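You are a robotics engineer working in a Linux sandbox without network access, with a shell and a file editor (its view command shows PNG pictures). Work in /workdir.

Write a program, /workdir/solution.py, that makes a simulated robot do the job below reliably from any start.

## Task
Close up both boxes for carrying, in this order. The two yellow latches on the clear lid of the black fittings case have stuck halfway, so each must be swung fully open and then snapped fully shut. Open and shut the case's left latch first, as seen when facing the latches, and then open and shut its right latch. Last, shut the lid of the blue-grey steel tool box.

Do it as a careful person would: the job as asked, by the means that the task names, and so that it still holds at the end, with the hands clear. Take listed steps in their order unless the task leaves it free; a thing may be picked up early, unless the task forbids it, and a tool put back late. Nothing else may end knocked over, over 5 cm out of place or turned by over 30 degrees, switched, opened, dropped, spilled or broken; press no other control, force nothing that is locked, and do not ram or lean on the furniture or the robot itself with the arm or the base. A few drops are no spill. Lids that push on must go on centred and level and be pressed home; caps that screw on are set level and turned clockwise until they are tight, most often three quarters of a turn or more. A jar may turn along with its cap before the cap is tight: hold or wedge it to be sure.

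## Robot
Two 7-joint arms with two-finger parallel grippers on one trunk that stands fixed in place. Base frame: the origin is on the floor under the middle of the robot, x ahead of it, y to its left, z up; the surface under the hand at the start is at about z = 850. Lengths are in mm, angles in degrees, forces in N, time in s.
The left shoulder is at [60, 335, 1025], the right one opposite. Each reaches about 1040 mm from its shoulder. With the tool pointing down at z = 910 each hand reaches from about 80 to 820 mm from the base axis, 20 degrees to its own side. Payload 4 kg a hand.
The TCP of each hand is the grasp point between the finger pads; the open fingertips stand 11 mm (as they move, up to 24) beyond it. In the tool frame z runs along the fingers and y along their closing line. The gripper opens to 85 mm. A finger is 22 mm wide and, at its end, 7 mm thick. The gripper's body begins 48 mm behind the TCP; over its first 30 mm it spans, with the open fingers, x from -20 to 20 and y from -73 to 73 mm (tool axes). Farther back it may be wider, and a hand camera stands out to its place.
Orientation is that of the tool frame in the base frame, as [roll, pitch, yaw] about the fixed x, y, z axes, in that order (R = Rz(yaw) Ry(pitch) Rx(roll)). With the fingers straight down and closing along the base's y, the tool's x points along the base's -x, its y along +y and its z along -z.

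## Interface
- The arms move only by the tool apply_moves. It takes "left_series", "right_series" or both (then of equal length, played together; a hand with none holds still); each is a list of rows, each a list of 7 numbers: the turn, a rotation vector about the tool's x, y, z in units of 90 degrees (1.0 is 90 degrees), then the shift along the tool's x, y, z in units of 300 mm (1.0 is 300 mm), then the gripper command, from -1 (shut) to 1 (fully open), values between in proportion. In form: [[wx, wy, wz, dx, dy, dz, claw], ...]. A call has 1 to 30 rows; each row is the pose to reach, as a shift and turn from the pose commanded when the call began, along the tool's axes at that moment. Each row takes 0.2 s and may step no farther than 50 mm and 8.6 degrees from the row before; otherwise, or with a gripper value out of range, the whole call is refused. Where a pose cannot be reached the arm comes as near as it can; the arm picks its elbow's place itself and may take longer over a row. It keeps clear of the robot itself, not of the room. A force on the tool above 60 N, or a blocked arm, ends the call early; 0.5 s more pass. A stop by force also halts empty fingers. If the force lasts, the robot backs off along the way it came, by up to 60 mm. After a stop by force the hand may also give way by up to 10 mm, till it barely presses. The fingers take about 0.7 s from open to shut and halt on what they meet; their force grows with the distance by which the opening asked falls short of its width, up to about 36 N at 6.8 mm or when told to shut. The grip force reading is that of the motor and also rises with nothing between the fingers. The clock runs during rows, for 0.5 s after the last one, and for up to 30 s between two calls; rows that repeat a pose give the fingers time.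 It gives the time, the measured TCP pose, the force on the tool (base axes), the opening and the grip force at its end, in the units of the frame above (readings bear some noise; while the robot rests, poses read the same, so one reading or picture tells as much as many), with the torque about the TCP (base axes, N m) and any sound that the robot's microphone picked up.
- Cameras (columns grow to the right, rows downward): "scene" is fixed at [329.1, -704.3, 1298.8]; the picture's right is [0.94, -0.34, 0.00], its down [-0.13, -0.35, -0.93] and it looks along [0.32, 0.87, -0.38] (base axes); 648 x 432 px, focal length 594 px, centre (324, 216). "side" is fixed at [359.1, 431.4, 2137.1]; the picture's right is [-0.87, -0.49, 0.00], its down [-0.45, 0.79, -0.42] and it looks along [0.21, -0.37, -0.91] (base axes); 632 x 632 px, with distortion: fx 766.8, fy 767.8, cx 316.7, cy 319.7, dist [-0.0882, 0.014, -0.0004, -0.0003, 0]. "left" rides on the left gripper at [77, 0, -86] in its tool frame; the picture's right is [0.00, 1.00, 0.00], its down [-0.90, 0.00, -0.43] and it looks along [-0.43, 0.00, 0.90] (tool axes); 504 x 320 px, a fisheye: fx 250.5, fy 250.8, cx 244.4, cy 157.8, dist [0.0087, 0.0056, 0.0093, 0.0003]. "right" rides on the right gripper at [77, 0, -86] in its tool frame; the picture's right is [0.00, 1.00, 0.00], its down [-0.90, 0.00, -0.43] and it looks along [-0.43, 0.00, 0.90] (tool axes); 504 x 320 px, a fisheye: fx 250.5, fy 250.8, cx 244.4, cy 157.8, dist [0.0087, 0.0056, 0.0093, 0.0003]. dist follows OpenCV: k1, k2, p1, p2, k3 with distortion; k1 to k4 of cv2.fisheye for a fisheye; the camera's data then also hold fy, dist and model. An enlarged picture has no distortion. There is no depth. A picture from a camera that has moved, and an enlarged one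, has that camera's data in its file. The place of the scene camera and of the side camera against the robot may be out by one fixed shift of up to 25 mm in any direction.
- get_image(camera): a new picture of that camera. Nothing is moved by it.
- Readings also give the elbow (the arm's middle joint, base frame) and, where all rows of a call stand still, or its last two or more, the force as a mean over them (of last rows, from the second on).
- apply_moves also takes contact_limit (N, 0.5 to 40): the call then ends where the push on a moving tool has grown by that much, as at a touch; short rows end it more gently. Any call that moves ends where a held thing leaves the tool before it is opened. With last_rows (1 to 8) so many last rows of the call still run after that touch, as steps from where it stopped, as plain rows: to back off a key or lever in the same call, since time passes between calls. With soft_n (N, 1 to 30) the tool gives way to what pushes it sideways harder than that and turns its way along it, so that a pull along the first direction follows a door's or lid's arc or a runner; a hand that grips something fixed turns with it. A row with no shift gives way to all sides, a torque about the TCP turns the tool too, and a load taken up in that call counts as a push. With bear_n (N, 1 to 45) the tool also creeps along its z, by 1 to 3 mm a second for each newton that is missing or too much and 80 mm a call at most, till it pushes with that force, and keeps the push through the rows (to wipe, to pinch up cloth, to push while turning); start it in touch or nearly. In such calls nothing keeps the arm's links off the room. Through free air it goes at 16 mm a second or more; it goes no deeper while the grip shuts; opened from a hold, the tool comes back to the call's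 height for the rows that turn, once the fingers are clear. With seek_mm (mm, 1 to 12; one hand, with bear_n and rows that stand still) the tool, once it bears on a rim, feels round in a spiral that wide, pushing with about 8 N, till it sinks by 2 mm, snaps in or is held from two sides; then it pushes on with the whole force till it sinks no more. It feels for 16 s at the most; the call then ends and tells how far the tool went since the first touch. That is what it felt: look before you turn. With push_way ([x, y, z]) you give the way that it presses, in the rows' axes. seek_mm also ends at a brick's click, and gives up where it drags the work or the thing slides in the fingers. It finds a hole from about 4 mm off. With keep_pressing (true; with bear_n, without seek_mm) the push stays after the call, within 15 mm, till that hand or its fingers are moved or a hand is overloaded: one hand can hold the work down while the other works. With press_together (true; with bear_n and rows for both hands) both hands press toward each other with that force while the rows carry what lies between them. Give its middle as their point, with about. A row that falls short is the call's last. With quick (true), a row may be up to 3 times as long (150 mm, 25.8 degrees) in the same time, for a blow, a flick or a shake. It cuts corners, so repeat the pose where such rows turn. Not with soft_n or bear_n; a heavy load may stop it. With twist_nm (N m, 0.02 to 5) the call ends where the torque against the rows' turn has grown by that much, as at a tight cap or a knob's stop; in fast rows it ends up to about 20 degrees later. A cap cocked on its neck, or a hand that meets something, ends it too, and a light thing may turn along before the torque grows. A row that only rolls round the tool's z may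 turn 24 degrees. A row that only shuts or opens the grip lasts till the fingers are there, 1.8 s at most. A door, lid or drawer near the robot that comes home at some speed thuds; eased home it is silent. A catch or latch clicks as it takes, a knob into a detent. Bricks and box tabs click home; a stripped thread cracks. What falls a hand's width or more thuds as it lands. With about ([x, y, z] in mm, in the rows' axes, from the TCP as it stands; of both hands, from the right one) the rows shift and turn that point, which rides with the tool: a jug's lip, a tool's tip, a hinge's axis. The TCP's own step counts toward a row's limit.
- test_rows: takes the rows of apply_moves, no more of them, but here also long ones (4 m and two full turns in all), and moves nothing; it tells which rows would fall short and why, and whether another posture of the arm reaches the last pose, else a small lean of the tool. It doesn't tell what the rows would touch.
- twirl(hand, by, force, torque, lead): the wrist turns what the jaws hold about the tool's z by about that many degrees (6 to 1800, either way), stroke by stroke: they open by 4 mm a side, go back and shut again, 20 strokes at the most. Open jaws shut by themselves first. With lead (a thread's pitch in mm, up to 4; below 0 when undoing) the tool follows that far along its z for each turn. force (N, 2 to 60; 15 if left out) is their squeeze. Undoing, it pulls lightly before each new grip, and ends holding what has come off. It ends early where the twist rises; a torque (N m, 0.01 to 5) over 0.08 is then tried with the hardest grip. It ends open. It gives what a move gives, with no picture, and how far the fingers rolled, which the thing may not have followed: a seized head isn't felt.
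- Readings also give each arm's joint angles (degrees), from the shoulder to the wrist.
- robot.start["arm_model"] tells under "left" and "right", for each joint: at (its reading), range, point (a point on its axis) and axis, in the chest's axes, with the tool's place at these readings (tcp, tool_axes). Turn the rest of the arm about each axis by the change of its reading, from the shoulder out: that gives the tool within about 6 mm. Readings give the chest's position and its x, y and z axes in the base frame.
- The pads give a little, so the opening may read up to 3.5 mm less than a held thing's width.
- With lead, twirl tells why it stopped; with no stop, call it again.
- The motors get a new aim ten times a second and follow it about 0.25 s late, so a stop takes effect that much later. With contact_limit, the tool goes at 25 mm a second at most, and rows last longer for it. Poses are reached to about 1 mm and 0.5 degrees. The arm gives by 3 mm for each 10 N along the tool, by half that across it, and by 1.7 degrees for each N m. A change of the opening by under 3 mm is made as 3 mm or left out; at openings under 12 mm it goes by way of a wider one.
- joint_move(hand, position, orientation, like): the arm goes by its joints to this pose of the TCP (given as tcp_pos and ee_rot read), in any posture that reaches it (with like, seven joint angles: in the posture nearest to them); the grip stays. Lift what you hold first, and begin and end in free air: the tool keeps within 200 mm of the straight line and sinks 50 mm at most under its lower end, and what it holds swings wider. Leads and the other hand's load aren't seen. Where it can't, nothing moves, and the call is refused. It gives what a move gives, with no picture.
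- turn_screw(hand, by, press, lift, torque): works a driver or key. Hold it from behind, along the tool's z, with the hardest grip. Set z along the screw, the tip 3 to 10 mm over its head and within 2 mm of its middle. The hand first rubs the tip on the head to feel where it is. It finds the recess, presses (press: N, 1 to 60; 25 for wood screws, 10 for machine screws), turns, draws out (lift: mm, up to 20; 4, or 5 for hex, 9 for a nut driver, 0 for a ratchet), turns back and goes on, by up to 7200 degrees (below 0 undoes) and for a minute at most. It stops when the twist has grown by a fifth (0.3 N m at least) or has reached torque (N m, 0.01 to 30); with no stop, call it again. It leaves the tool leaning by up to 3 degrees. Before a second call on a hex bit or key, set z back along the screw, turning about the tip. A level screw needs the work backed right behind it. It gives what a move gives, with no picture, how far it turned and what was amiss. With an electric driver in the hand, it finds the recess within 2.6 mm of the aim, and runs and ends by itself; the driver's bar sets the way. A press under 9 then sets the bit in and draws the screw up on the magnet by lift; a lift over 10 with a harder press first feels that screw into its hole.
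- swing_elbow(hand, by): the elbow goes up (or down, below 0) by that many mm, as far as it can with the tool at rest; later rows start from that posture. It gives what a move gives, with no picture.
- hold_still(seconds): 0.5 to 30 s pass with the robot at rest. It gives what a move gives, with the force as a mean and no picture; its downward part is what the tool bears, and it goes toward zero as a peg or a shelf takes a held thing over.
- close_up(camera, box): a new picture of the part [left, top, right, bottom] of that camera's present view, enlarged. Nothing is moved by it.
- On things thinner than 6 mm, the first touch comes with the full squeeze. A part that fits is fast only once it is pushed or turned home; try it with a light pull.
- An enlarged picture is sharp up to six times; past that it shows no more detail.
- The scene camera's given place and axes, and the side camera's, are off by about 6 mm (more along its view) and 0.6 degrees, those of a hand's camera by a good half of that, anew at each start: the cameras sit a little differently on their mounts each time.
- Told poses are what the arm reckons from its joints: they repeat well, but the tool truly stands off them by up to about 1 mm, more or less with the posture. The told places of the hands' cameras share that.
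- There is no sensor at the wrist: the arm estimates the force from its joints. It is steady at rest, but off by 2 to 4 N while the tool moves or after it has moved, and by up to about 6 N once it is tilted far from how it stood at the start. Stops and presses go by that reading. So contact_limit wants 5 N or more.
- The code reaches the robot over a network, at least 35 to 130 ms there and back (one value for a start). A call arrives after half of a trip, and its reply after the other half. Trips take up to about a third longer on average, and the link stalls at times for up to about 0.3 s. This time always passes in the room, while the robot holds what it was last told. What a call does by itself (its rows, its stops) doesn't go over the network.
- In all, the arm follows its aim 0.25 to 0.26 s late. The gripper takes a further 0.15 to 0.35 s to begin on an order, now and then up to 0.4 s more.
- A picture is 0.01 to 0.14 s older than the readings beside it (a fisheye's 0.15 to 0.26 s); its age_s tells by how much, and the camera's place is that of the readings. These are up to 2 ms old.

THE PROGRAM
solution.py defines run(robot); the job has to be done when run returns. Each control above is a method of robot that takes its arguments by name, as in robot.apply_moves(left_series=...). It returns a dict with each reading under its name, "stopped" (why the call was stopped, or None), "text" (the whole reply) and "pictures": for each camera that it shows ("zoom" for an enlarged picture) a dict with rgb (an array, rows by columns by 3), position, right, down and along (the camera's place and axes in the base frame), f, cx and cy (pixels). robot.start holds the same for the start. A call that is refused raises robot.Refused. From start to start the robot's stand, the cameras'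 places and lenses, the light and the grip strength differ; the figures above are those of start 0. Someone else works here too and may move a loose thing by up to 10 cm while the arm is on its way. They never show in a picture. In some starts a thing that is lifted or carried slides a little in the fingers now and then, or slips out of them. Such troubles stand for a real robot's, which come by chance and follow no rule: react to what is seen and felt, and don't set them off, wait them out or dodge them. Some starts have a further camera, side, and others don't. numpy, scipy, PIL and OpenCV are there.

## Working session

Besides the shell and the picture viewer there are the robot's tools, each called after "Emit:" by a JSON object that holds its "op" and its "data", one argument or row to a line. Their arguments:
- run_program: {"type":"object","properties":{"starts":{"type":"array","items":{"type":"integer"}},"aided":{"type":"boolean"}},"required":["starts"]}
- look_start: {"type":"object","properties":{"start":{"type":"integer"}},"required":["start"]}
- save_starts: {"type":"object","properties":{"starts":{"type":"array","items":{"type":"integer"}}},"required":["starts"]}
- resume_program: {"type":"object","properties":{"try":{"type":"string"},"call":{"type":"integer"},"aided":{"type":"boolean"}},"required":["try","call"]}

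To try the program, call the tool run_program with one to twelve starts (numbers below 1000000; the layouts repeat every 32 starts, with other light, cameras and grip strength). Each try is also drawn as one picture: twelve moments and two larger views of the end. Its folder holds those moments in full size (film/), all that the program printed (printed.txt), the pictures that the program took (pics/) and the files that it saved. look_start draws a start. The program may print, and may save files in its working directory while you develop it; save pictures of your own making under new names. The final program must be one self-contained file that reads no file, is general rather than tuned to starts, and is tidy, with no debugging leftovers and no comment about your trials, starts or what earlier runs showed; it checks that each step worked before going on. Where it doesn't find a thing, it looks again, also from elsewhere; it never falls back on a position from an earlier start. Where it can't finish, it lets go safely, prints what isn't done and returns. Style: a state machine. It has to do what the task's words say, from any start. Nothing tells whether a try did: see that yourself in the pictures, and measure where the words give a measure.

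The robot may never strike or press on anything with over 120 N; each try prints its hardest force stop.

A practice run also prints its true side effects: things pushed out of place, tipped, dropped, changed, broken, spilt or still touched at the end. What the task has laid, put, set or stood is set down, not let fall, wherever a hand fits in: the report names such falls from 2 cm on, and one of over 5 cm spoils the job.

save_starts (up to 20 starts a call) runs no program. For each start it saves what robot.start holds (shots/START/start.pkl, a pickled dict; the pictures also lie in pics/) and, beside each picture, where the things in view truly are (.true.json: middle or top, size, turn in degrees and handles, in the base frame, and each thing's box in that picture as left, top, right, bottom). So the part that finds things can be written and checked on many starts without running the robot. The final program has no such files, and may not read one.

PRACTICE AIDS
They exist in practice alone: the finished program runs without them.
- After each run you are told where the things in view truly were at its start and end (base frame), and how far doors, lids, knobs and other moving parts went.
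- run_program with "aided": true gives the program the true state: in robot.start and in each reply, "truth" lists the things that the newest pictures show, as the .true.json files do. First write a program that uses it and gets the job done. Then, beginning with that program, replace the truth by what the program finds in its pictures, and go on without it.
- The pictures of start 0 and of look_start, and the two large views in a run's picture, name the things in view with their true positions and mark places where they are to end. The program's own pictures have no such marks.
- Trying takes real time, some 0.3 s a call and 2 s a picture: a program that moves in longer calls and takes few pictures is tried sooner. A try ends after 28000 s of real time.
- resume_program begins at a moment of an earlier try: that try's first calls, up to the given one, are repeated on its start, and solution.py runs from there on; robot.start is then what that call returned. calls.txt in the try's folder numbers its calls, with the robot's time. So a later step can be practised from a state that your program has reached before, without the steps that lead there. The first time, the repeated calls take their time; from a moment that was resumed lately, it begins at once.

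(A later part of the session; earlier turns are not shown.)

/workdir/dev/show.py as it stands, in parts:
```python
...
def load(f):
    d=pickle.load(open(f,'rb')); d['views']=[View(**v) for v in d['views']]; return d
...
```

Emit:
{"op": "resume_program", "data": {
  "try": "025_start2207",
  "call": 118
}}

```text
start 2207: the program ran to its end; ended at 241 s after 0 calls; force stops 1, the hardest at 60 N; side effects: case lid is still touched; case latch right is still touched; picture: runs/027_start2207/film.png
truly, at the start (base frame, mm): left case latch middle [588.0, -46.0, 919.0], turned to 40.0 degrees (shut 0.0, open 80.0); right case latch middle [586.0, -350.0, 919.0], turned to 40.0 degrees (shut 0.0, open 80.0); tool box lid middle [724.0, 310.0, 1018.0], turned to 105.0 degrees (shut 0.0, open 105.0); cardboard strip middle [574.0, -92.0, 851.0], turned -77.0 degrees; 22x18 mm reducing cross middle [657.0, -309.0, 891.0], turned -126.0 degrees; 22x15x22 mm reducing tee middle [667.0, -136.0, 884.0], turned -69.0 degrees; 18x22x22 mm reducing tee middle [669.0, -248.0, 865.0], turned -103.0 degrees; 22x18 mm reducing cross middle [653.0, -319.0, 868.0], turned -52.0 degrees; 22x15x22 mm reducing tee middle [639.0, -68.0, 893.0], turned -128.0 degrees; 22 mm equal cross middle [653.0, -389.0, 889.0], turned -73.0 degrees; 15x18x22 mm reducing tee middle [647.0, -91.0, 866.0], turned 96.0 degrees; 15x22x15 mm reducing tee middle [671.0, -144.0, 864.0], turned -93.0 degrees; 22 mm straight coupling middle [714.0, -270.0, 885.0], turned -90.0 degrees; 22x18 mm reducing cross middle [659.0, -390.0, 865.0], turned -43.0 degrees; 22 mm equal tee middle [647.0, -37.0, 871.0], turned -88.0 degrees; 22x15 mm reducing elbow middle [725.0, -191.0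, 885.0], turned 1.0 degrees
truly, at the end (base frame, mm): left case latch middle [594.0, -47.0, 913.0], turned to -0.0 degrees (shut 0.0, open 80.0); right case latch middle [593.0, -348.0, 913.0], turned to -0.0 degrees (shut 0.0, open 80.0); tool box lid middle [724.0, 310.0, 1018.0], turned to 105.0 degrees (shut 0.0, open 105.0); case lid middle [775.0, -200.0, 926.0], turned to -0.0 degrees (shut 0.0, open 186.0); 22 mm straight coupling middle [714.0, -270.0, 885.0], turned -90.0 degrees; case divider middle [742.0, -235.0, 880.0], turned -90.0 degrees; 22 mm straight coupling middle [739.0, -269.0, 882.0], turned -90.0 degrees; 22 mm straight coupling middle [765.0, -268.0, 885.0], turned -90.0 degrees; 22x15 mm reducing elbow middle [725.0, -191.0, 885.0], turned 0.0 degrees; 22x15 mm reducing elbow middle [750.0, -188.0, 881.0], turned 78.0 degrees; 22x18 mm reducing elbow middle [725.0, -207.0, 865.0], turned -3.0 degrees; 22 mm equal cross middle [653.0, -388.0, 889.0], turned -74.0 degrees; case divider middle [742.0, -305.0, 880.0], turned -90.0 degrees; 22x18 mm reducing cross middle [657.0, -309.0, 890.0], turned -125.0 degrees; 22x18 mm reducing cross middle [653.0, -318.0, 867.0], turned -52.0 degrees; 18x22x22 mm reducing tee middle [669.0, -248.0, 865.0], turned -103.0 degrees
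truly, parts that move: left case latch turns from 0 (shut) to 80 (open) degrees: 40 at the start, -0 to 80 on the way, -0 at the end; right case latch turns from 0 (shut) to 80 (open) degrees: 40 at the start, -0 to 80 on the way, -0 at the end; tool box lid turns from 0 (shut) to 105 (open) degrees: 105 at the start, 105 to 105 on the way, 105 at the end; crimp button slides from 0 (shut) to 3 (open) mm: -0 at the start, -0 to -0 on the way, -0 at the end; crimper power switch turns from 0 (shut) to 60 (open) degrees: 0 at the start, 0 to 0 on the way, 0 at the end; case lid turns from 0 (shut) to 186 (open) degrees: -0 at the start, -0 to -0 on the way, -0 at the end
{'t': 241.4, 'stopped': 'stopped in row 1 (right hand): the force on the tool passed its limit at 60 N (the readings are from after the stop); the commanded pose is now the measured one', 'heard': 'click', 'right_tcp_pos': [567.6, -352.0, 916.7], 'right_force': [-1.7, -2.2, 2.9]}
```

Emit:
{"op": "resume_program", "data": {
  "try": "025_start7712",
  "call": 116
}}

```text
start 7712: the program ran to its end; ended at 240 s after 0 calls; force stops 1, the hardest at 60 N; side effects: case lid is still touched; case latch right is still touched; picture: runs/028_start7712/film.png
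truly, at the start (base frame, mm): left case latch middle [638.0, 4.0, 919.0], turned to 40.0 degrees (shut 0.0, open 80.0); right case latch middle [636.0, -300.0, 919.0], turned to 40.0 degrees (shut 0.0, open 80.0); tool box lid middle [774.0, 360.0, 1018.0], turned to 105.0 degrees (shut 0.0, open 105.0); cardboard strip middle [624.0, -42.0, 851.0], turned -77.0 degrees
truly, at the end (base frame, mm): left case latch middle [643.0, 2.0, 913.0], turned to -0.0 degrees (shut 0.0, open 80.0); right case latch middle [643.0, -299.0, 913.0], turned to -0.0 degrees (shut 0.0, open 80.0); tool box lid middle [774.0, 360.0, 1018.0], turned to 105.0 degrees (shut 0.0, open 105.0); case lid middle [825.0, -150.0, 926.0], turned to -0.0 degrees (shut 0.0, open 186.0); 22 mm straight coupling middle [764.0, -220.0, 885.0], turned -90.0 degrees; case divider middle [792.0, -186.0, 880.0], turned -90.0 degrees; 22 mm straight coupling middle [789.0, -220.0, 882.0], turned -90.0 degrees; 22 mm straight coupling middle [815.0, -219.0, 885.0], turned -90.0 degrees; 22x15 mm reducing elbow middle [774.0, -141.0, 885.0], turned 0.0 degrees; 22x15 mm reducing elbow middle [800.0, -139.0, 881.0], turned 78.0 degrees; 22x18 mm reducing elbow middle [775.0, -158.0, 865.0], turned -3.0 degrees; 22 mm equal cross middle [703.0, -339.0, 889.0], turned -74.0 degrees; case divider middle [792.0, -256.0, 880.0], turned -90.0 degrees; 22x18 mm reducing cross middle [707.0, -259.0, 890.0], turned -125.0 degrees; 22 mm straight coupling middle [848.0, -217.0, 885.0], turned -90.0 degrees; 22x18 mm reducing cross middle [703.0, -269.0, 867.0], turned -52.0 degrees
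truly, parts that move: left case latch turns from 0 (shut) to 80 (open) degrees: 40 at the start, -0 to 80 on the way, -0 at the end; right case latch turns from 0 (shut) to 80 (open) degrees: 40 at the start, -0 to 80 on the way, -0 at the end; tool box lid turns from 0 (shut) to 105 (open) degrees: 105 at the start, 105 to 105 on the way, 105 at the end; crimp button slides from 0 (shut) to 3 (open) mm: -0 at the start, -0 to -0 on the way, -0 at the end; case lid turns from 0 (shut) to 186 (open) degrees: -0 at the start, -0 to -0 on the way, -0 at the end
{'t': 239.8, 'stopped': 'stopped in row 1 (right hand): the force on the tool passed its limit at 60 N (the readings are from after the stop); the commanded pose is now the measured one', 'heard': 'click', 'right_tcp_pos': [619.0, -304.0, 918.6], 'right_force': [-2.7, -0.1, 3.5]}
```

```bash
cd /workdir; cp dev/final_v2.py solution.py; md5sum solution.py
```

```text
d4b21281b7893b65b707915e00e0b8fd  solution.py
```

Emit:
{"op": "run_program", "data": {
  "starts": [31415,92653,58979,323846,264338,832795]
}}

```text
start 31415: the program ran to its end; ended at 415 s after 195 calls; force stops 0; side effects: none; picture: runs/029_start31415/film.png
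truly, at the start (base frame, mm): left case latch middle [588.0, -96.0, 919.0], turned to 40.0 degrees (shut 0.0, open 80.0); right case latch middle [586.0, -400.0, 919.0], turned to 40.0 degrees (shut 0.0, open 80.0); tool box lid middle [724.0, 260.0, 1018.0], turned to 105.0 degrees (shut 0.0, open 105.0); cardboard strip middle [574.0, -142.0, 851.0], turned -77.0 degrees; 22x15x22 mm reducing tee middle [639.0, -118.0, 893.0], turned -128.0 degrees; 22x15x22 mm reducing tee middle [667.0, -186.0, 884.0], turned -69.0 degrees; 22x18 mm reducing cross middle [657.0, -359.0, 891.0], turned -126.0 degrees; 18x22x22 mm reducing tee middle [669.0, -298.0, 865.0], turned -103.0 degrees; 15x18x22 mm reducing tee middle [647.0, -141.0, 866.0], turned 96.0 degrees; 22x18 mm reducing cross middle [653.0, -369.0, 868.0], turned -52.0 degrees; 22 mm equal tee middle [647.0, -87.0, 871.0], turned -88.0 degrees; 15x22x15 mm reducing tee middle [671.0, -194.0, 864.0], turned -93.0 degrees; 22 mm equal cross middle [653.0, -439.0, 889.0], turned -73.0 degrees; 22x15x18 mm reducing tee middle [681.0, -112.0, 878.0], turned -90.0 degrees; 22 mm straight coupling middle [714.0, -320.0, 885.0], turned -90.0 degrees; 22x15 mm reducing elbow middle [725.0, -241.0, 885.0], turned 1.0 degrees
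truly, at the end (base frame, mm): left case latch middle [594.0, -98.0, 913.0], turned to -0.0 degrees (shut 0.0, open 80.0); right case latch middle [592.0, -399.0, 913.0], turned to -0.0 degrees (shut 0.0, open 80.0); tool box lid middle [728.0, 126.0, 918.0], turned to -0.0 degrees (shut 0.0, open 105.0); pipe stub middle [565.0, 540.0, 913.0], turned -135.0 degrees; crimp button middle [706.0, 410.0, 926.0], slid to -0.0 (shut 0.0, open 3.0); pipe stub middle [565.0, 580.0, 913.0], turned -120.0 degrees; stop end middle [566.0, 409.0, 873.0], turned -50.0 degrees; stop end middle [563.0, 371.0, 873.0], turned -10.0 degrees; stop end middle [563.0, 447.0, 873.0], turned -90.0 degrees; 22x18 mm reducing cross middle [657.0, -359.0, 890.0], turned -125.0 degrees; 22 mm equal cross middle [653.0, -439.0, 889.0], turned -74.0 degrees; stop end middle [566.0, 333.0, 873.0], turned 30.0 degrees; stop end tray middle [565.0, 390.0, 858.0], turned -88.0 degrees; pipe stub middle [565.0, 620.0, 913.0], turned -105.0 degrees; right crimper jaw middle [760.0, 442.0, 938.0], slid to 0.0 (shut 0.0, open 15.0); 22x18 mm reducing cross middle [653.0, -369.0, 867.0], turned -52.0 degrees
truly, parts that move: left case latch turns from 0 (shut) to 80 (open) degrees: 40 at the start, -0 to 80 on the way, -0 at the end; right case latch turns from 0 (shut) to 80 (open) degrees: 40 at the start, -0 to 80 on the way, -0 at the end; tool box lid turns from 0 (shut) to 105 (open) degrees: 105 at the start, -0 to 105 on the way, -0 at the end; crimp button slides from 0 (shut) to 3 (open) mm: -0 at the start, -0 to -0 on the way, -0 at the end; right crimper jaw slides from 0 (shut) to 15 (open) mm: 0 at the start, 0 to 0 on the way, 0 at the end; crimper power switch turns from 0 (shut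) to 60 (open) degrees: 0 at the start, 0 to 0 on the way, 0 at the end; left crimper jaw slides from 0 (shut) to 15 (open) mm: 0 at the start, 0 to 0 on the way, 0 at the end; case lid turns from 0 (shut) to 186 (open) degrees: -0 at the start, -0 to -0 on the way, -0 at the end
measure latch: the right hand did not get through
Both latches were swung open and snapped shut, and the tool box's lid is shut.

start 92653: the program ran to its end; ended at 352 s after 174 calls; force stops 0; side effects: none; picture: runs/029_start92653/film.png
truly, at the start (base frame, mm): left case latch middle [588.0, -96.0, 919.0], turned to 40.0 degrees (shut 0.0, open 80.0); right case latch middle [586.0, -399.0, 919.0], turned to 40.0 degrees (shut 0.0, open 80.0); tool box lid middle [724.0, 260.0, 1018.0], turned to 105.0 degrees (shut 0.0, open 105.0); 22x18 mm reducing cross middle [657.0, -359.0, 891.0], turned -126.0 degrees; 22 mm equal cross middle [653.0, -438.0, 889.0], turned -73.0 degrees; 22x18 mm reducing cross middle [653.0, -369.0, 868.0], turned -52.0 degrees; 22x18 mm reducing cross middle [659.0, -440.0, 865.0], turned -43.0 degrees; 18x22x22 mm reducing tee middle [669.0, -298.0, 865.0], turned -103.0 degrees; 22 mm straight coupling middle [714.0, -320.0, 885.0], turned -90.0 degrees; 22x22x15 mm reducing tee middle [744.0, -391.0, 891.0], turned 179.0 degrees; case divider middle [742.0, -355.0, 880.0], turned -90.0 degrees; case divider middle [742.0, -426.0, 880.0], turned -90.0 degrees; 22x15x22 mm reducing tee middle [667.0, -185.0, 884.0], turned -69.0 degrees; 22 mm straight coupling middle [740.0, -319.0, 882.0], turned -90.0 degrees; 22 mm equal tee middle [741.0, -399.0, 869.0], turned -180.0 degrees; 22x15 mm pipe reducer middle [750.0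, -469.0, 886.0], turned -170.0 degrees
truly, at the end (base frame, mm): left case latch middle [594.0, -97.0, 913.0], turned to -0.0 degrees (shut 0.0, open 80.0); right case latch middle [592.0, -398.0, 913.0], turned to -0.0 degrees (shut 0.0, open 80.0); tool box lid middle [728.0, 127.0, 918.0], turned to -0.0 degrees (shut 0.0, open 105.0); pipe stub middle [565.0, 540.0, 913.0], turned -135.0 degrees; crimp button middle [706.0, 410.0, 926.0], slid to -0.0 (shut 0.0, open 3.0); pipe stub middle [565.0, 580.0, 913.0], turned -120.0 degrees; stop end middle [566.0, 409.0, 873.0], turned -50.0 degrees; stop end middle [563.0, 371.0, 873.0], turned -10.0 degrees; stop end middle [563.0, 447.0, 873.0], turned -90.0 degrees; 22 mm equal cross middle [653.0, -438.0, 889.0], turned -74.0 degrees; 22x18 mm reducing cross middle [657.0, -359.0, 890.0], turned -125.0 degrees; stop end middle [566.0, 333.0, 873.0], turned 30.0 degrees; stop end tray middle [565.0, 390.0, 858.0], turned -88.0 degrees; pipe stub middle [565.0, 620.0, 913.0], turned -105.0 degrees; right crimper jaw middle [760.0, 442.0, 938.0], slid to 0.0 (shut 0.0, open 15.0); 22x18 mm reducing cross middle [653.0, -368.0, 867.0], turned -52.0 degrees
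truly, parts that move: left case latch turns from 0 (shut) to 80 (open) degrees: 40 at the start, -0 to 80 on the way, -0 at the end; right case latch turns from 0 (shut) to 80 (open) degrees: 40 at the start, -0 to 80 on the way, -0 at the end; tool box lid turns from 0 (shut) to 105 (open) degrees: 105 at the start, -0 to 105 on the way, -0 at the end; crimp button slides from 0 (shut) to 3 (open) mm: -0 at the start, -0 to -0 on the way, -0 at the end; right crimper jaw slides from 0 (shut) to 15 (open) mm: 0 at the start, 0 to 0 on the way, 0 at the end; crimper power switch turns from 0 (shut) to 60 (open) degrees: 0 at the start, 0 to 0 on the way, 0 at the end; left crimper jaw slides from 0 (shut) to 15 (open) mm: 0 at the start, 0 to 0 on the way, 0 at the end; case lid turns from 0 (shut) to 186 (open) degrees: -0 at the start, -0 to -0 on the way, -0 at the end
Both latches were swung open and snapped shut, and the tool box's lid is shut.

start 58979: the program ran to its end; ended at 368 s after 177 calls; force stops 0; side effects: none; picture: runs/029_start58979/film.png
truly, at the start (base frame, mm): left case latch middle [588.0, -96.0, 919.0], turned to 40.0 degrees (shut 0.0, open 80.0); right case latch middle [586.0, -400.0, 919.0], turned to 40.0 degrees (shut 0.0, open 80.0); tool box lid middle [724.0, 260.0, 1018.0], turned to 105.0 degrees (shut 0.0, open 105.0); cardboard strip middle [574.0, -142.0, 851.0], turned -77.0 degrees; 22x18 mm reducing cross middle [657.0, -359.0, 891.0], turned -126.0 degrees; 22x15x22 mm reducing tee middle [639.0, -118.0, 893.0], turned -128.0 degrees; 22x15x22 mm reducing tee middle [667.0, -186.0, 884.0], turned -69.0 degrees; 18x22x22 mm reducing tee middle [669.0, -298.0, 865.0], turned -103.0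 degrees; 22x18 mm reducing cross middle [653.0, -369.0, 868.0], turned -52.0 degrees; 22x18x22 mm reducing tee middle [658.0, -50.0, 889.0], turned -169.0 degrees; 22 mm equal cross middle [653.0, -439.0, 889.0], turned -73.0 degrees; 18 mm straight coupling middle [639.0, -38.0, 863.0], turned -161.0 degrees; 15x18x22 mm reducing tee middle [647.0, -141.0, 866.0], turned 96.0 degrees
truly, at the end (base frame, mm): left case latch middle [594.0, -97.0, 913.0], turned to -0.0 degrees (shut 0.0, open 80.0); right case latch middle [592.0, -398.0, 913.0], turned to -0.0 degrees (shut 0.0, open 80.0); tool box lid middle [728.0, 126.0, 918.0], turned to -0.0 degrees (shut 0.0, open 105.0); pipe stub middle [565.0, 540.0, 913.0], turned -135.0 degrees; crimp button middle [706.0, 410.0, 926.0], slid to -0.0 (shut 0.0, open 3.0); pipe stub middle [565.0, 580.0, 913.0], turned -120.0 degrees; stop end middle [566.0, 409.0, 873.0], turned -50.0 degrees; stop end middle [563.0, 371.0, 873.0], turned -10.0 degrees; stop end middle [563.0, 447.0, 873.0], turned -90.0 degrees; 22 mm equal cross middle [652.0, -439.0, 889.0], turned -74.0 degrees; 22x18 mm reducing cross middle [656.0, -359.0, 890.0], turned -125.0 degrees; stop end middle [566.0, 333.0, 873.0], turned 30.0 degrees; stop end tray middle [565.0, 390.0, 858.0], turned -88.0 degrees; pipe stub middle [565.0, 620.0, 913.0], turned -105.0 degrees; right crimper jaw middle [760.0, 442.0, 938.0], slid to 0.0 (shut 0.0, open 15.0); 22x18 mm reducing cross middle [653.0, -369.0, 867.0], turned -52.0 degrees
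truly, parts that move: left case latch turns from 0 (shut) to 80 (open) degrees: 40 at the start, -0 to 80 on the way, -0 at the end; right case latch turns from 0 (shut) to 80 (open) degrees: 40 at the start, -0 to 80 on the way, -0 at the end; tool box lid turns from 0 (shut) to 105 (open) degrees: 105 at the start, -0 to 105 on the way, -0 at the end; crimp button slides from 0 (shut) to 3 (open) mm: -0 at the start, -0 to -0 on the way, -0 at the end; right crimper jaw slides from 0 (shut) to 15 (open) mm: 0 at the start, 0 to 0 on the way, 0 at the end; crimper power switch turns from 0 (shut) to 60 (open) degrees: 0 at the start, 0 to 0 on the way, 0 at the end; case lid turns from 0 (shut) to 186 (open) degrees: -0 at the start, -0 to -0 on the way, -0 at the end; left crimper jaw slides from 0 (shut) to 15 (open) mm: 0 at the start, 0 to 0 on the way, 0 at the end
Both latches were swung open and snapped shut, and the tool box's lid is shut.

start 323846: the program ran to its end; ended at 333 s after 162 calls; force stops 0; side effects: none; picture: runs/029_start323846/film.png
truly, at the start (base frame, mm): left case latch middle [638.0, -46.0, 919.0], turned to 40.0 degrees (shut 0.0, open 80.0); right case latch middle [636.0, -350.0, 919.0], turned to 40.0 degrees (shut 0.0, open 80.0); tool box lid middle [774.0, 310.0, 1018.0], turned to 105.0 degrees (shut 0.0, open 105.0)
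truly, at the end (base frame, mm): left case latch middle [643.0, -48.0, 913.0], turned to -0.0 degrees (shut 0.0, open 80.0); right case latch middle [642.0, -349.0, 913.0], turned to -0.0 degrees (shut 0.0, open 80.0); tool box lid middle [778.0, 176.0, 918.0], turned to -0.0 degrees (shut 0.0, open 105.0); stop end middle [613.0, 421.0, 873.0], turned -10.0 degrees; stop end middle [616.0, 383.0, 873.0], turned 30.0 degrees; pipe stub middle [615.0, 590.0, 913.0], turned -135.0 degrees; stop end middle [616.0, 459.0, 873.0], turned -50.0 degrees; stop end middle [613.0, 497.0, 873.0], turned -90.0 degrees; stop end tray middle [615.0, 440.0, 858.0], turned -88.0 degrees; 22 mm equal cross middle [703.0, -389.0, 889.0], turned -74.0 degrees; crimp button middle [756.0, 460.0, 926.0], slid to -0.0 (shut 0.0, open 3.0); 22x18 mm reducing cross middle [706.0, -310.0, 890.0], turned -125.0 degrees; pipe stub middle [615.0, 630.0, 913.0], turned -120.0 degrees; 22x18 mm reducing cross middle [709.0, -391.0, 865.0], turned -43.0 degrees; 22x18 mm reducing cross middle [703.0, -319.0, 867.0], turned -52.0 degrees; pipe stub middle [615.0, 670.0, 913.0], turned -105.0 degrees
truly, parts that move: left case latch turns from 0 (shut) to 80 (open) degrees: 40 at the start, -0 to 80 on the way, -0 at the end; right case latch turns from 0 (shut) to 80 (open) degrees: 40 at the start, -0 to 80 on the way, -0 at the end; tool box lid turns from 0 (shut) to 105 (open) degrees: 105 at the start, -0 to 105 on the way, -0 at the end; crimp button slides from 0 (shut) to 3 (open) mm: -0 at the start, -0 to -0 on the way, -0 at the end; right crimper jaw slides from 0 (shut) to 15 (open) mm: 0 at the start, 0 to 0 on the way, 0 at the end; case lid turns from 0 (shut) to 186 (open) degrees: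 -0 at the start, -0 to -0 on the way, -0 at the end; crimper power switch turns from 0 (shut) to 60 (open) degrees: 0 at the start, 0 to 0 on the way, 0 at the end; left crimper jaw slides from 0 (shut) to 15 (open) mm: 0 at the start, 0 to 0 on the way, 0 at the end
Both latches were swung open and snapped shut, and the tool box's lid is shut.

start 264338: the program ran to its end; ended at 381 s after 182 calls; force stops 1, the hardest at 60 N; side effects: none; picture: runs/029_start264338/film.png
truly, at the start (base frame, mm): left case latch middle [588.0, -96.0, 919.0], turned to 40.0 degrees (shut 0.0, open 80.0); right case latch middle [586.0, -399.0, 919.0], turned to 40.0 degrees (shut 0.0, open 80.0); tool box lid middle [724.0, 260.0, 1018.0], turned to 105.0 degrees (shut 0.0, open 105.0); 22x18x22 mm reducing tee middle [658.0, -50.0, 889.0], turned -169.0 degrees; cardboard strip middle [574.0, -142.0, 851.0], turned -77.0 degrees; 22x15x22 mm reducing tee middle [639.0, -118.0, 893.0], turned -128.0 degrees; 22 mm equal tee middle [647.0, -87.0, 871.0], turned -88.0 degrees; marker pen middle [680.0, 60.0, 863.0], turned 2.0 degrees; pliers middle [686.0, 107.0, 862.0], turned 2.0 degrees; 22x15x22 mm reducing tee middle [667.0, -185.0, 884.0], turned -69.0 degrees; 22x18 mm reducing cross middle [657.0, -359.0, 891.0], turned -126.0 degrees; 22x15x18 mm reducing tee middle [681.0, -112.0, 878.0], turned -90.0 degrees; 15x18x22 mm reducing tee middle [647.0, -141.0, 866.0], turned 96.0 degrees; 18x22x22 mm reducing tee middle [669.0, -298.0, 865.0], turned -103.0 degrees; 18 mm equal elbow middle [731.0, -40.0, 881.0], turned -1.0 degrees; 15x22x15 mm reducing tee middle [671.0, -194.0, 864.0], turned -93.0 degrees
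truly, at the end (base frame, mm): left case latch middle [595.0, -97.0, 913.0], turned to -0.0 degrees (shut 0.0, open 80.0); right case latch middle [593.0, -398.0, 913.0], turned to -0.0 degrees (shut 0.0, open 80.0); tool box lid middle [728.0, 126.0, 918.0], turned to -0.0 degrees (shut 0.0, open 105.0); pipe stub middle [565.0, 540.0, 913.0], turned -135.0 degrees; crimp button middle [706.0, 410.0, 926.0], slid to -0.0 (shut 0.0, open 3.0); pipe stub middle [565.0, 580.0, 913.0], turned -120.0 degrees; stop end middle [566.0, 409.0, 873.0], turned -50.0 degrees; stop end middle [563.0, 371.0, 873.0], turned -10.0 degrees; stop end middle [563.0, 447.0, 873.0], turned -90.0 degrees; 22 mm equal cross middle [653.0, -438.0, 889.0], turned -74.0 degrees; 22x18 mm reducing cross middle [657.0, -359.0, 890.0], turned -125.0 degrees; stop end middle [566.0, 333.0, 873.0], turned 30.0 degrees; stop end tray middle [565.0, 390.0, 858.0], turned -88.0 degrees; pipe stub middle [565.0, 620.0, 913.0], turned -105.0 degrees; right crimper jaw middle [760.0, 442.0, 938.0], slid to 0.0 (shut 0.0, open 15.0); 22x18 mm reducing cross middle [654.0, -368.0, 867.0], turned -52.0 degrees
truly, parts that move: left case latch turns from 0 (shut) to 80 (open) degrees: 40 at the start, -0 to 79.8 on the way, -0 at the end; right case latch turns from 0 (shut) to 80 (open) degrees: 40 at the start, -0 to 80 on the way, -0 at the end; tool box lid turns from 0 (shut) to 105 (open) degrees: 105 at the start, -0 to 105 on the way, -0 at the end; crimp button slides from 0 (shut) to 3 (open) mm: -0 at the start, -0 to -0 on the way, -0 at the end; right crimper jaw slides from 0 (shut) to 15 (open) mm: 0 at the start, 0 to 0 on the way, 0 at the end; crimper power switch turns from 0 (shut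) to 60 (open) degrees: 0 at the start, 0 to 0 on the way, 0 at the end; left crimper jaw slides from 0 (shut) to 15 (open) mm: 0 at the start, 0 to 0 on the way, 0 at the end; case lid turns from 0 (shut) to 186 (open) degrees: -0 at the start, -0 to -0 on the way, -0 at the end
Both latches were swung open and snapped shut, and the tool box's lid is shut.

start 832795: the program ran to its end; ended at 374 s after 170 calls; force stops 0; side effects: none; picture: runs/029_start832795/film.png
truly, at the start (base frame, mm): left case latch middle [588.0, -96.0, 919.0], turned to 40.0 degrees (shut 0.0, open 80.0); right case latch middle [586.0, -400.0, 919.0], turned to 40.0 degrees (shut 0.0, open 80.0); tool box lid middle [724.0, 260.0, 1018.0], turned to 105.0 degrees (shut 0.0, open 105.0); cardboard strip middle [574.0, -142.0, 851.0], turned -77.0 degrees; 22x15x22 mm reducing tee middle [639.0, -118.0, 893.0], turned -128.0 degrees; 22x18 mm reducing cross middle [657.0, -359.0, 891.0], turned -126.0 degrees; 22x15x22 mm reducing tee middle [667.0, -186.0, 884.0], turned -69.0 degrees; 22x18x22 mm reducing tee middle [658.0, -50.0, 889.0], turned -169.0 degrees; 18x22x22 mm reducing tee middle [669.0, -298.0, 865.0], turned -103.0 degrees; 22 mm equal tee middle [647.0, -87.0, 871.0], turned -88.0 degrees; 22x18 mm reducing cross middle [653.0, -369.0, 868.0], turned -52.0 degrees; 15x18x22 mm reducing tee middle [647.0, -141.0, 866.0], turned 96.0 degrees; 15x22x15 mm reducing tee middle [671.0, -194.0, 864.0], turned -93.0 degrees; pliers middle [686.0, 107.0, 862.0], turned 2.0 degrees; 22 mm equal cross middle [653.0, -439.0, 889.0], turned -73.0 degrees; marker pen middle [680.0, 59.0, 863.0], turned 2.0 degrees
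truly, at the end (base frame, mm): left case latch middle [594.0, -97.0, 913.0], turned to -0.0 degrees (shut 0.0, open 80.0); right case latch middle [592.0, -398.0, 913.0], turned to -0.0 degrees (shut 0.0, open 80.0); tool box lid middle [728.0, 126.0, 918.0], turned to -0.0 degrees (shut 0.0, open 105.0); pipe stub middle [565.0, 540.0, 913.0], turned -135.0 degrees; crimp button middle [706.0, 410.0, 926.0], slid to -0.0 (shut 0.0, open 3.0); pipe stub middle [565.0, 580.0, 913.0], turned -120.0 degrees; stop end middle [566.0, 409.0, 873.0], turned -50.0 degrees; stop end middle [563.0, 371.0, 873.0], turned -10.0 degrees; stop end middle [563.0, 447.0, 873.0], turned -90.0 degrees; 22 mm equal cross middle [653.0, -438.0, 889.0], turned -74.0 degrees; 22x18 mm reducing cross middle [657.0, -359.0, 890.0], turned -125.0 degrees; stop end middle [566.0, 333.0, 873.0], turned 30.0 degrees; stop end tray middle [565.0, 390.0, 858.0], turned -88.0 degrees; pipe stub middle [565.0, 620.0, 913.0], turned -105.0 degrees; right crimper jaw middle [760.0, 442.0, 938.0], slid to 0.0 (shut 0.0, open 15.0); 22x18 mm reducing cross middle [653.0, -368.0, 867.0], turned -52.0 degrees
truly, parts that move: left case latch turns from 0 (shut) to 80 (open) degrees: 40 at the start, -0 to 80 on the way, -0 at the end; right case latch turns from 0 (shut) to 80 (open) degrees: 40 at the start, -0 to 80 on the way, -0 at the end; tool box lid turns from 0 (shut) to 105 (open) degrees: 105 at the start, -0 to 105 on the way, -0 at the end; crimp button slides from 0 (shut) to 3 (open) mm: -0 at the start, -0 to -0 on the way, -0 at the end; right crimper jaw slides from 0 (shut) to 15 (open) mm: 0 at the start, 0 to 0 on the way, 0 at the end; crimper power switch turns from 0 (shut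) to 60 (open) degrees: 0 at the start, 0 to 0 on the way, 0 at the end; case lid turns from 0 (shut) to 186 (open) degrees: -0 at the start, -0 to -0 on the way, -0 at the end; left crimper jaw slides from 0 (shut) to 15 (open) mm: 0 at the start, 0 to 0 on the way, 0 at the end
Both latches were swung open and snapped shut, and the tool box's lid is shut.
```

View /workdir/runs/025_start7712/film.png

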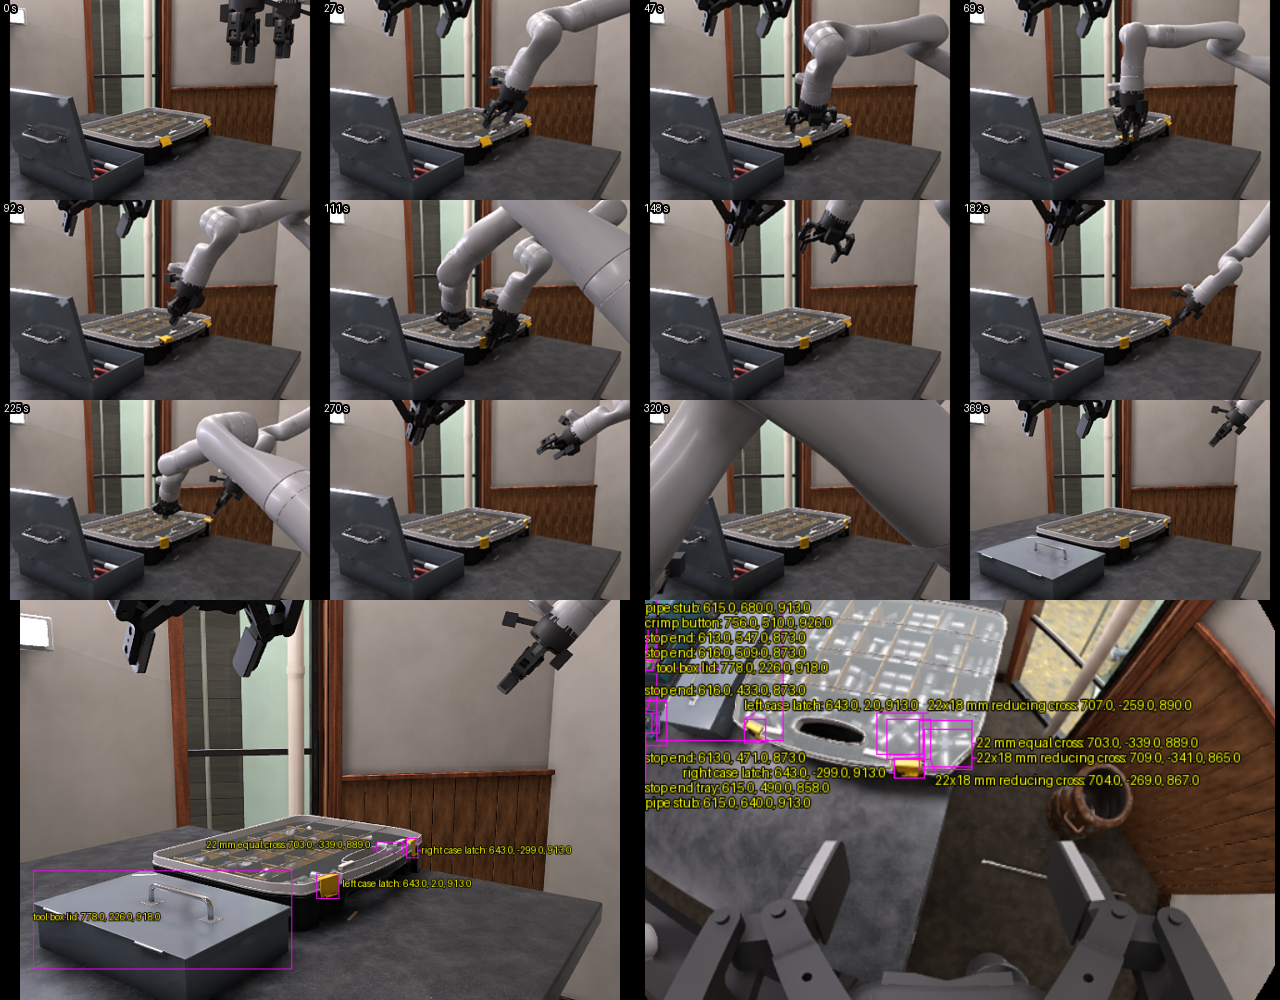

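```bash
cd /workdir; for s in 31415 264338; do echo == $s; awk '{d=$2-p; p=$2; if ($1<=140) printf "%s:%.1f%s ", $1, d, ($4=="apply_moves"?"":"("substr($4,1,1)")")} END{print ""}' runs/029_start$s/calls.txt; done
```

```text
== 31415
1:6.0 2:1.2 3:1.7(j) 4:10.2(j) 5:2.4(j) 6:1.4 7:0.1(g) 8:3.8 9:2.3 10:0.1(c) 11:2.6 12:0.1(c) 13:2.1 14:0.1(c) 15:2.4 16:0.1(c) 17:5.9 18:3.7 19:1.0 20:0.1(c) 21:2.2 22:1.1 23:1.0 24:2.6 25:4.0 26:2.4 27:1.3 28:3.3 29:0.1(c) 30:2.8 31:0.1(c) 32:2.1 33:0.1(c) 34:2.4 35:0.1(c) 36:6.5 37:2.0 38:1.1 39:5.0 40:2.2 41:0.8 42:0.9 43:0.8 44:0.8 45:0.1(c) 46:5.0 47:0.9 48:0.8 49:0.8 50:0.8 51:0.8 52:0.8 53:0.9 54:0.8 55:1.9 56:2.4 57:2.0 58:4.0 59:2.3 60:0.1(c) 61:2.6 62:0.2(c) 63:2.7 64:0.1(c) 65:1.5 66:1.6 67:2.2 68:3.1(j) 69:2.2(j) 70:3.2(j) 71:3.3(j) 72:3.2(j) 73:3.1(j) 74:2.1(j) 75:1.4 76:0.2(g) 77:3.7 78:1.6 79:0.2(c) 80:2.8 81:0.1(c) 82:2.5 83:0.1(c) 84:2.5 85:0.1(c) 86:7.0 87:4.1 88:2.4 89:1.8(j) 90:1.8(j) 91:2.7(j) 92:3.2(j) 93:3.0(j) 94:2.8(j) 95:3.4(j) 96:2.3 97:0.1(c) 98:2.6 99:0.2(c) 100:2.4 101:0.3(c) 102:2.5 103:0.1(c) 104:5.9 105:3.7 106:0.1(c) 107:2.2 108:1.1 109:1.0 110:2.4 111:4.1 112:3.0 113:1.3 114:4.2 115:0.2(c) 116:2.4 117:0.2(c) 118:2.4 119:0.1(c) 120:2.5 121:0.1(c) 122:6.7 123:2.0 124:1.0 125:5.5 126:2.2 127:0.8 128:0.8 129:0.9 130:0.1(c) 131:5.1 132:0.8 133:0.8 134:0.8 135:0.8 136:0.8 137:0.9 138:0.8 139:1.8 140:2.2 
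== 264338
1:0.8 2:6.0 3:1.0 4:1.3(j) 5:10.6(j) 6:2.2(j) 7:1.4 8:0.1(g) 9:3.7 10:2.1 11:0.0(c) 12:2.6 13:0.1(c) 14:2.0 15:0.1(c) 16:2.4 17:0.0(c) 18:6.4 19:3.6 20:1.0 21:1.0 22:0.0(c) 23:2.2 24:2.2 25:4.0 26:2.3 27:1.2 28:3.2 29:0.1(c) 30:2.7 31:0.1(c) 32:2.0 33:0.1(c) 34:2.4 35:0.0(c) 36:6.4 37:1.9 38:1.0 39:5.0 40:2.2 41:0.8 42:0.7 43:0.8 44:0.8 45:0.1(c) 46:5.0 47:0.7 48:0.8 49:0.8 50:0.8 51:0.7 52:0.8 53:0.8 54:0.8 55:0.7 56:0.8 57:1.1 58:1.6 59:2.2 60:1.8 61:3.9 62:2.2 63:0.1(c) 64:3.3 65:0.1(c) 66:2.4 67:0.1(c) 68:2.4 69:0.1(c) 70:6.7 71:4.0 72:2.3 73:0.1(c) 74:2.5 75:0.0(c) 76:1.9 77:0.1(c) 78:1.8 79:0.1(c) 80:6.2 81:3.1(j) 82:4.1(j) 83:4.6(j) 84:3.9(j) 85:4.1(j) 86:2.5(j) 87:2.4 88:3.5 89:0.0(c) 90:2.2 91:1.0 92:1.0 93:2.1 94:4.0 95:3.8 96:1.4 97:3.8 98:0.0(c) 99:2.3 100:0.1(c) 101:2.4 102:0.1(c) 103:3.0 104:0.1(c) 105:7.7 106:2.0 107:5.8 108:2.3 109:0.8 110:0.8 111:0.8 112:0.8 113:0.0(c) 114:5.0 115:0.8 116:0.8 117:0.8 118:0.7 119:0.8 120:0.8 121:0.7 122:0.8 123:2.6 124:2.1 125:1.8 126:4.8 127:2.6 128:0.1(c) 129:2.2 130:0.1(c) 131:2.4 132:0.1(c) 133:2.8 134:0.1(c) 135:6.0 136:3.3(j) 137:4.1(j) 138:4.1(j) 139:1.8(j) 140:1.4 
```

```bash
cd /workdir; cat > solution.py <<'EOF'
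def run(robot):
    s = robot.start
    print({k: s.get(k) for k in ("t", "stopped", "heard", "right_tcp_pos", "right_force", "right_joint angles")})
    print(s.get("text", "")[:500])
EOF
python3 -c "
import pickle; print(pickle.load(open('shots/0/start.pkl','rb'))['arm_model']['right']['range'])"
```

```text
[[-175.0, 175.0], [-126.0, 126.0], [-175.0, 175.0], [2.0, 145.0], [-175.0, 175.0], [-117.0, 117.0], [-175.0, 175.0]]
```

Emit:
{"op": "resume_program", "data": {
  "try": "029_start264338",
  "call": 57
}}

```text
start 264338: the program ran to its end; ended at 104 s after 0 calls; force stops 1, the hardest at 60 N; side effects: case lid is still touched; case latch left is still touched; picture: runs/030_start264338/film.png
truly, at the start (base frame, mm): left case latch middle [588.0, -96.0, 919.0], turned to 40.0 degrees (shut 0.0, open 80.0); right case latch middle [586.0, -399.0, 919.0], turned to 40.0 degrees (shut 0.0, open 80.0); tool box lid middle [724.0, 260.0, 1018.0], turned to 105.0 degrees (shut 0.0, open 105.0); 22x18x22 mm reducing tee middle [658.0, -50.0, 889.0], turned -169.0 degrees; cardboard strip middle [574.0, -142.0, 851.0], turned -77.0 degrees; 22x15x22 mm reducing tee middle [639.0, -118.0, 893.0], turned -128.0 degrees; 22 mm equal tee middle [647.0, -87.0, 871.0], turned -88.0 degrees; marker pen middle [680.0, 60.0, 863.0], turned 2.0 degrees; pliers middle [686.0, 107.0, 862.0], turned 2.0 degrees; 22x15x22 mm reducing tee middle [667.0, -185.0, 884.0], turned -69.0 degrees; 22x18 mm reducing cross middle [657.0, -359.0, 891.0], turned -126.0 degrees; 22x15x18 mm reducing tee middle [681.0, -112.0, 878.0], turned -90.0 degrees; 15x18x22 mm reducing tee middle [647.0, -141.0, 866.0], turned 96.0 degrees; 18x22x22 mm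 reducing tee middle [669.0, -298.0, 865.0], turned -103.0 degrees; 18 mm equal elbow middle [731.0, -40.0, 881.0], turned -1.0 degrees; 15x22x15 mm reducing tee middle [671.0, -194.0, 864.0], turned -93.0 degrees
truly, at the end (base frame, mm): left case latch middle [595.0, -97.0, 913.0], turned to -0.0 degrees (shut 0.0, open 80.0); right case latch middle [586.0, -399.0, 919.0], turned to 39.5 degrees (shut 0.0, open 80.0); tool box lid middle [724.0, 260.0, 1018.0], turned to 105.0 degrees (shut 0.0, open 105.0); 18x22x18 mm reducing tee middle [744.0, -99.0, 892.0], turned -179.0 degrees; 22x15x22 mm reducing tee middle [639.0, -118.0, 893.0], turned -128.0 degrees; case divider middle [742.0, -73.0, 880.0], turned -90.0 degrees; 22x15x18 mm reducing tee middle [681.0, -112.0, 878.0], turned -90.0 degrees; 15x22x18 mm reducing tee middle [743.0, -120.0, 876.0], turned 176.0 degrees; cardboard strip middle [574.0, -142.0, 851.0], turned -77.0 degrees; 22 mm equal tee middle [647.0, -87.0, 871.0], turned -88.0 degrees; 18 mm equal elbow middle [731.0, -40.0, 881.0], turned -2.0 degrees; case divider middle [742.0, -144.0, 880.0], turned -90.0 degrees; 22x18x22 mm reducing tee middle [658.0, -50.0, 889.0], turned -169.0 degrees; 15 mm equal elbow middle [730.0, -52.0, 862.0], turned -19.0 degrees; 22 mm equal elbow middle [758.0, -40.0, 877.0], turned 175.0 degrees; 18 mm straight coupling middle [639.0, -37.0, 863.0], turned -161.0 degrees
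truly, parts that move: left case latch turns from 0 (shut) to 80 (open) degrees: 40 at the start, -0 to 79.8 on the way, -0 at the end; right case latch turns from 0 (shut) to 80 (open) degrees: 40 at the start, 39.5 to 40 on the way, 39.5 at the end; tool box lid turns from 0 (shut) to 105 (open) degrees: 105 at the start, 105 to 105 on the way, 105 at the end; crimp button slides from 0 (shut) to 3 (open) mm: -0 at the start, -0 to -0 on the way, -0 at the end; right crimper jaw slides from 0 (shut) to 15 (open) mm: 0 at the start, 0 to 0 on the way, 0 at the end; crimper power switch turns from 0 (shut) to 60 (open) degrees: 0 at the start, 0 to 0 on the way, 0 at the end; left crimper jaw slides from 0 (shut) to 15 (open) mm: 0 at the start, 0 to 0 on the way, 0 at the end
{'t': 104.4, 'stopped': 'stopped in row 1 (right hand): the force on the tool passed its limit at 60 N (the readings are from after the stop); the commanded pose is now the measured one', 'heard': 'click', 'right_tcp_pos': [569.2, -91.6, 916.5], 'right_force': [-2.8, 2.3, 3.4], 'right_joint angles': [40.1, 29.5, 4.6, 102.0, 38.6, 32.6, -77.0]}
t: 104.4
left_tcp_pos: [720.9, -92.1, 952.7]
left_ee_rot: [-179.2, -46.9, -48.3]
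left_force: [-2.2, -0.3, 1.8]
left_wrist_torque: [0.24, -0.12, 0.2]
left_width: 0.0
left_gripper_force: 11.8
left_joint angles: [19.1, 46.0, -14.3, 74.9, -20.6, 16.7, 40.4]
left_elbow: [347.0, 236.2, 1318.1]
right_tcp_pos: [569.2, -91.6, 916.5]
right_ee_rot: [-180.0, -30.8, -10.4]
right_force: [-2.8, 2.3, 3.4]
right_wrist_torque: [-0.61, 0.37, 0.02]
right_width: 0.0
right_gripper_force: 11.8
right_joint angles: [40.
```

Emit:
{"op": "resume_program", "data": {
  "try": "029_start31415",
  "call": 65
}}

```text
start 31415: the program ran to its end; ended at 125 s after 0 calls; force stops 0; side effects: none; picture: runs/031_start31415/film.png
truly, at the start (base frame, mm): left case latch middle [588.0, -96.0, 919.0], turned to 40.0 degrees (shut 0.0, open 80.0); right case latch middle [586.0, -400.0, 919.0], turned to 40.0 degrees (shut 0.0, open 80.0); tool box lid middle [724.0, 260.0, 1018.0], turned to 105.0 degrees (shut 0.0, open 105.0); cardboard strip middle [574.0, -142.0, 851.0], turned -77.0 degrees; 22x15x22 mm reducing tee middle [639.0, -118.0, 893.0], turned -128.0 degrees; 22x15x22 mm reducing tee middle [667.0, -186.0, 884.0], turned -69.0 degrees; 22x18 mm reducing cross middle [657.0, -359.0, 891.0], turned -126.0 degrees; 18x22x22 mm reducing tee middle [669.0, -298.0, 865.0], turned -103.0 degrees; 15x18x22 mm reducing tee middle [647.0, -141.0, 866.0], turned 96.0 degrees; 22x18 mm reducing cross middle [653.0, -369.0, 868.0], turned -52.0 degrees; 22 mm equal tee middle [647.0, -87.0, 871.0], turned -88.0 degrees; 15x22x15 mm reducing tee middle [671.0, -194.0, 864.0], turned -93.0 degrees; 22 mm equal cross middle [653.0, -439.0, 889.0], turned -73.0 degrees; 22x15x18 mm reducing tee middle [681.0, -112.0, 878.0], turned -90.0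 degrees; 22 mm straight coupling middle [714.0, -320.0, 885.0], turned -90.0 degrees; 22x15 mm reducing elbow middle [725.0, -241.0, 885.0], turned 1.0 degrees
truly, at the end (base frame, mm): left case latch middle [594.0, -98.0, 913.0], turned to -0.0 degrees (shut 0.0, open 80.0); right case latch middle [586.0, -400.0, 919.0], turned to 39.5 degrees (shut 0.0, open 80.0); tool box lid middle [724.0, 260.0, 1018.0], turned to 105.0 degrees (shut 0.0, open 105.0); 22x15x22 mm reducing tee middle [638.0, -118.0, 893.0], turned -128.0 degrees; 22 mm equal tee middle [646.0, -88.0, 871.0], turned -88.0 degrees; 22x18x22 mm reducing tee middle [657.0, -50.0, 889.0], turned -169.0 degrees; cardboard strip middle [574.0, -142.0, 851.0], turned -77.0 degrees; 18 mm straight coupling middle [639.0, -38.0, 863.0], turned -161.0 degrees; 22x15x18 mm reducing tee middle [680.0, -112.0, 878.0], turned -90.0 degrees; 15x18x22 mm reducing tee middle [647.0, -141.0, 866.0], turned 96.0 degrees; 22x15x22 mm reducing tee middle [666.0, -186.0, 884.0], turned -68.0 degrees; 18 mm equal elbow middle [730.0, -40.0, 881.0], turned -2.0 degrees; 15x22x15 mm reducing tee middle [670.0, -194.0, 864.0], turned -92.0 degrees; 18x22x18 mm reducing tee middle [744.0, -100.0, 892.0], turned -179.0 degrees; case divider middle [741.0, -73.0, 880.0], turned -90.0 degrees; 15 mm equal elbow middle [730.0, -52.0, 862.0], turned -19.0 degrees
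truly, parts that move: left case latch turns from 0 (shut) to 80 (open) degrees: 40 at the start, -0 to 80 on the way, -0 at the end; right case latch turns from 0 (shut) to 80 (open) degrees: 40 at the start, 39.5 to 40 on the way, 39.5 at the end; tool box lid turns from 0 (shut) to 105 (open) degrees: 105 at the start, 105 to 105 on the way, 105 at the end; crimp button slides from 0 (shut) to 3 (open) mm: -0 at the start, -0 to -0 on the way, -0 at the end; right crimper jaw slides from 0 (shut) to 15 (open) mm: 0 at the start, 0 to 0 on the way, 0 at the end; crimper power switch turns from 0 (shut) to 60 (open) degrees: 0 at the start, 0 to 0 on the way, 0 at the end; left crimper jaw slides from 0 (shut) to 15 (open) mm: 0 at the start, 0 to 0 on the way, 0 at the end
{'t': 124.5, 'stopped': None, 'heard': None, 'right_tcp_pos': [548.7, -81.2, 1005.1], 'right_force': [1.1, 0.7, -0.4], 'right_joint angles': [65.5, 84.2, 138.2, 84.4, 92.6, -117.3, -175.3]}
t: 124.5
left_tcp_pos: [500.8, 401.0, 1240.4]
left_ee_rot: [-179.9, -39.9, -15.2]
left_force: [-1.1, 0.3, 0.6]
left_wrist_torque: [-0.12, -0.32, 0.21]
left_width: 0.0
left_gripper_force: 19.9
left_joint angles: [-9.4, -5.4, 14.9, 89.1, -25.2, 65.7, 44.0]
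left_elbow: [22.0, 328.9, 1444.1]
right_tcp_pos: [548.7, -81.2, 1005.1]
right_ee_rot: [178.1, -21.0, -17.7]
right_force: [1.1, 0.7, -0.4]
right_wrist_torque: [0.09, 0.06, -0.13]
right_width: 85.2
right_gripper_force: 0.0
right_joint angles: [65.
```

```bash
cd /workdir; cp dev/final_v2.py solution.py; md5sum solution.py runs/029_start31415/solution.py; grep -n "open(\|pickle\|truth\|INJECT\|start [0-9]" solution.py; grep -n "print(" solution.py
```

```text
d4b21281b7893b65b707915e00e0b8fd  solution.py
d4b21281b7893b65b707915e00e0b8fd  runs/029_start31415/solution.py
876:                print(f"{state.replace('_', ' ')}: {trouble}")
883:            print("Not done:", goal, "the", "tool box's lid" if part == "lid" else f"{part} latch")
885:            print("Both latches were swung open and snapped shut, and the tool box's lid is shut.")
893:            print(f"parking: {trouble}")
```

```bash
cd /workdir && md5sum solution.py dev/main.py dev/final_v2.py && wc -l solution.py && python3 -m py_compile solution.py && echo compiled && grep -nE "open\(|np\.load|pickle|imread|imwrite|\.save\(|truth|start0|debug|TODO" solution.py; grep -nE "^(import|from) " solution.py
```

```text
d4b21281b7893b65b707915e00e0b8fd  solution.py
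d4b21281b7893b65b707915e00e0b8fd  dev/main.py
d4b21281b7893b65b707915e00e0b8fd  dev/final_v2.py
1063 solution.py
compiled
12:import itertools
13:from collections import Counter
14:from contextlib import suppress
15:from dataclasses import dataclass, replace
17:import cv2
18:import numpy as np
19:from scipy.ndimage import map_coordinates
20:from scipy.optimize import least_squares
21:from scipy.spatial.transform import Rotation
```

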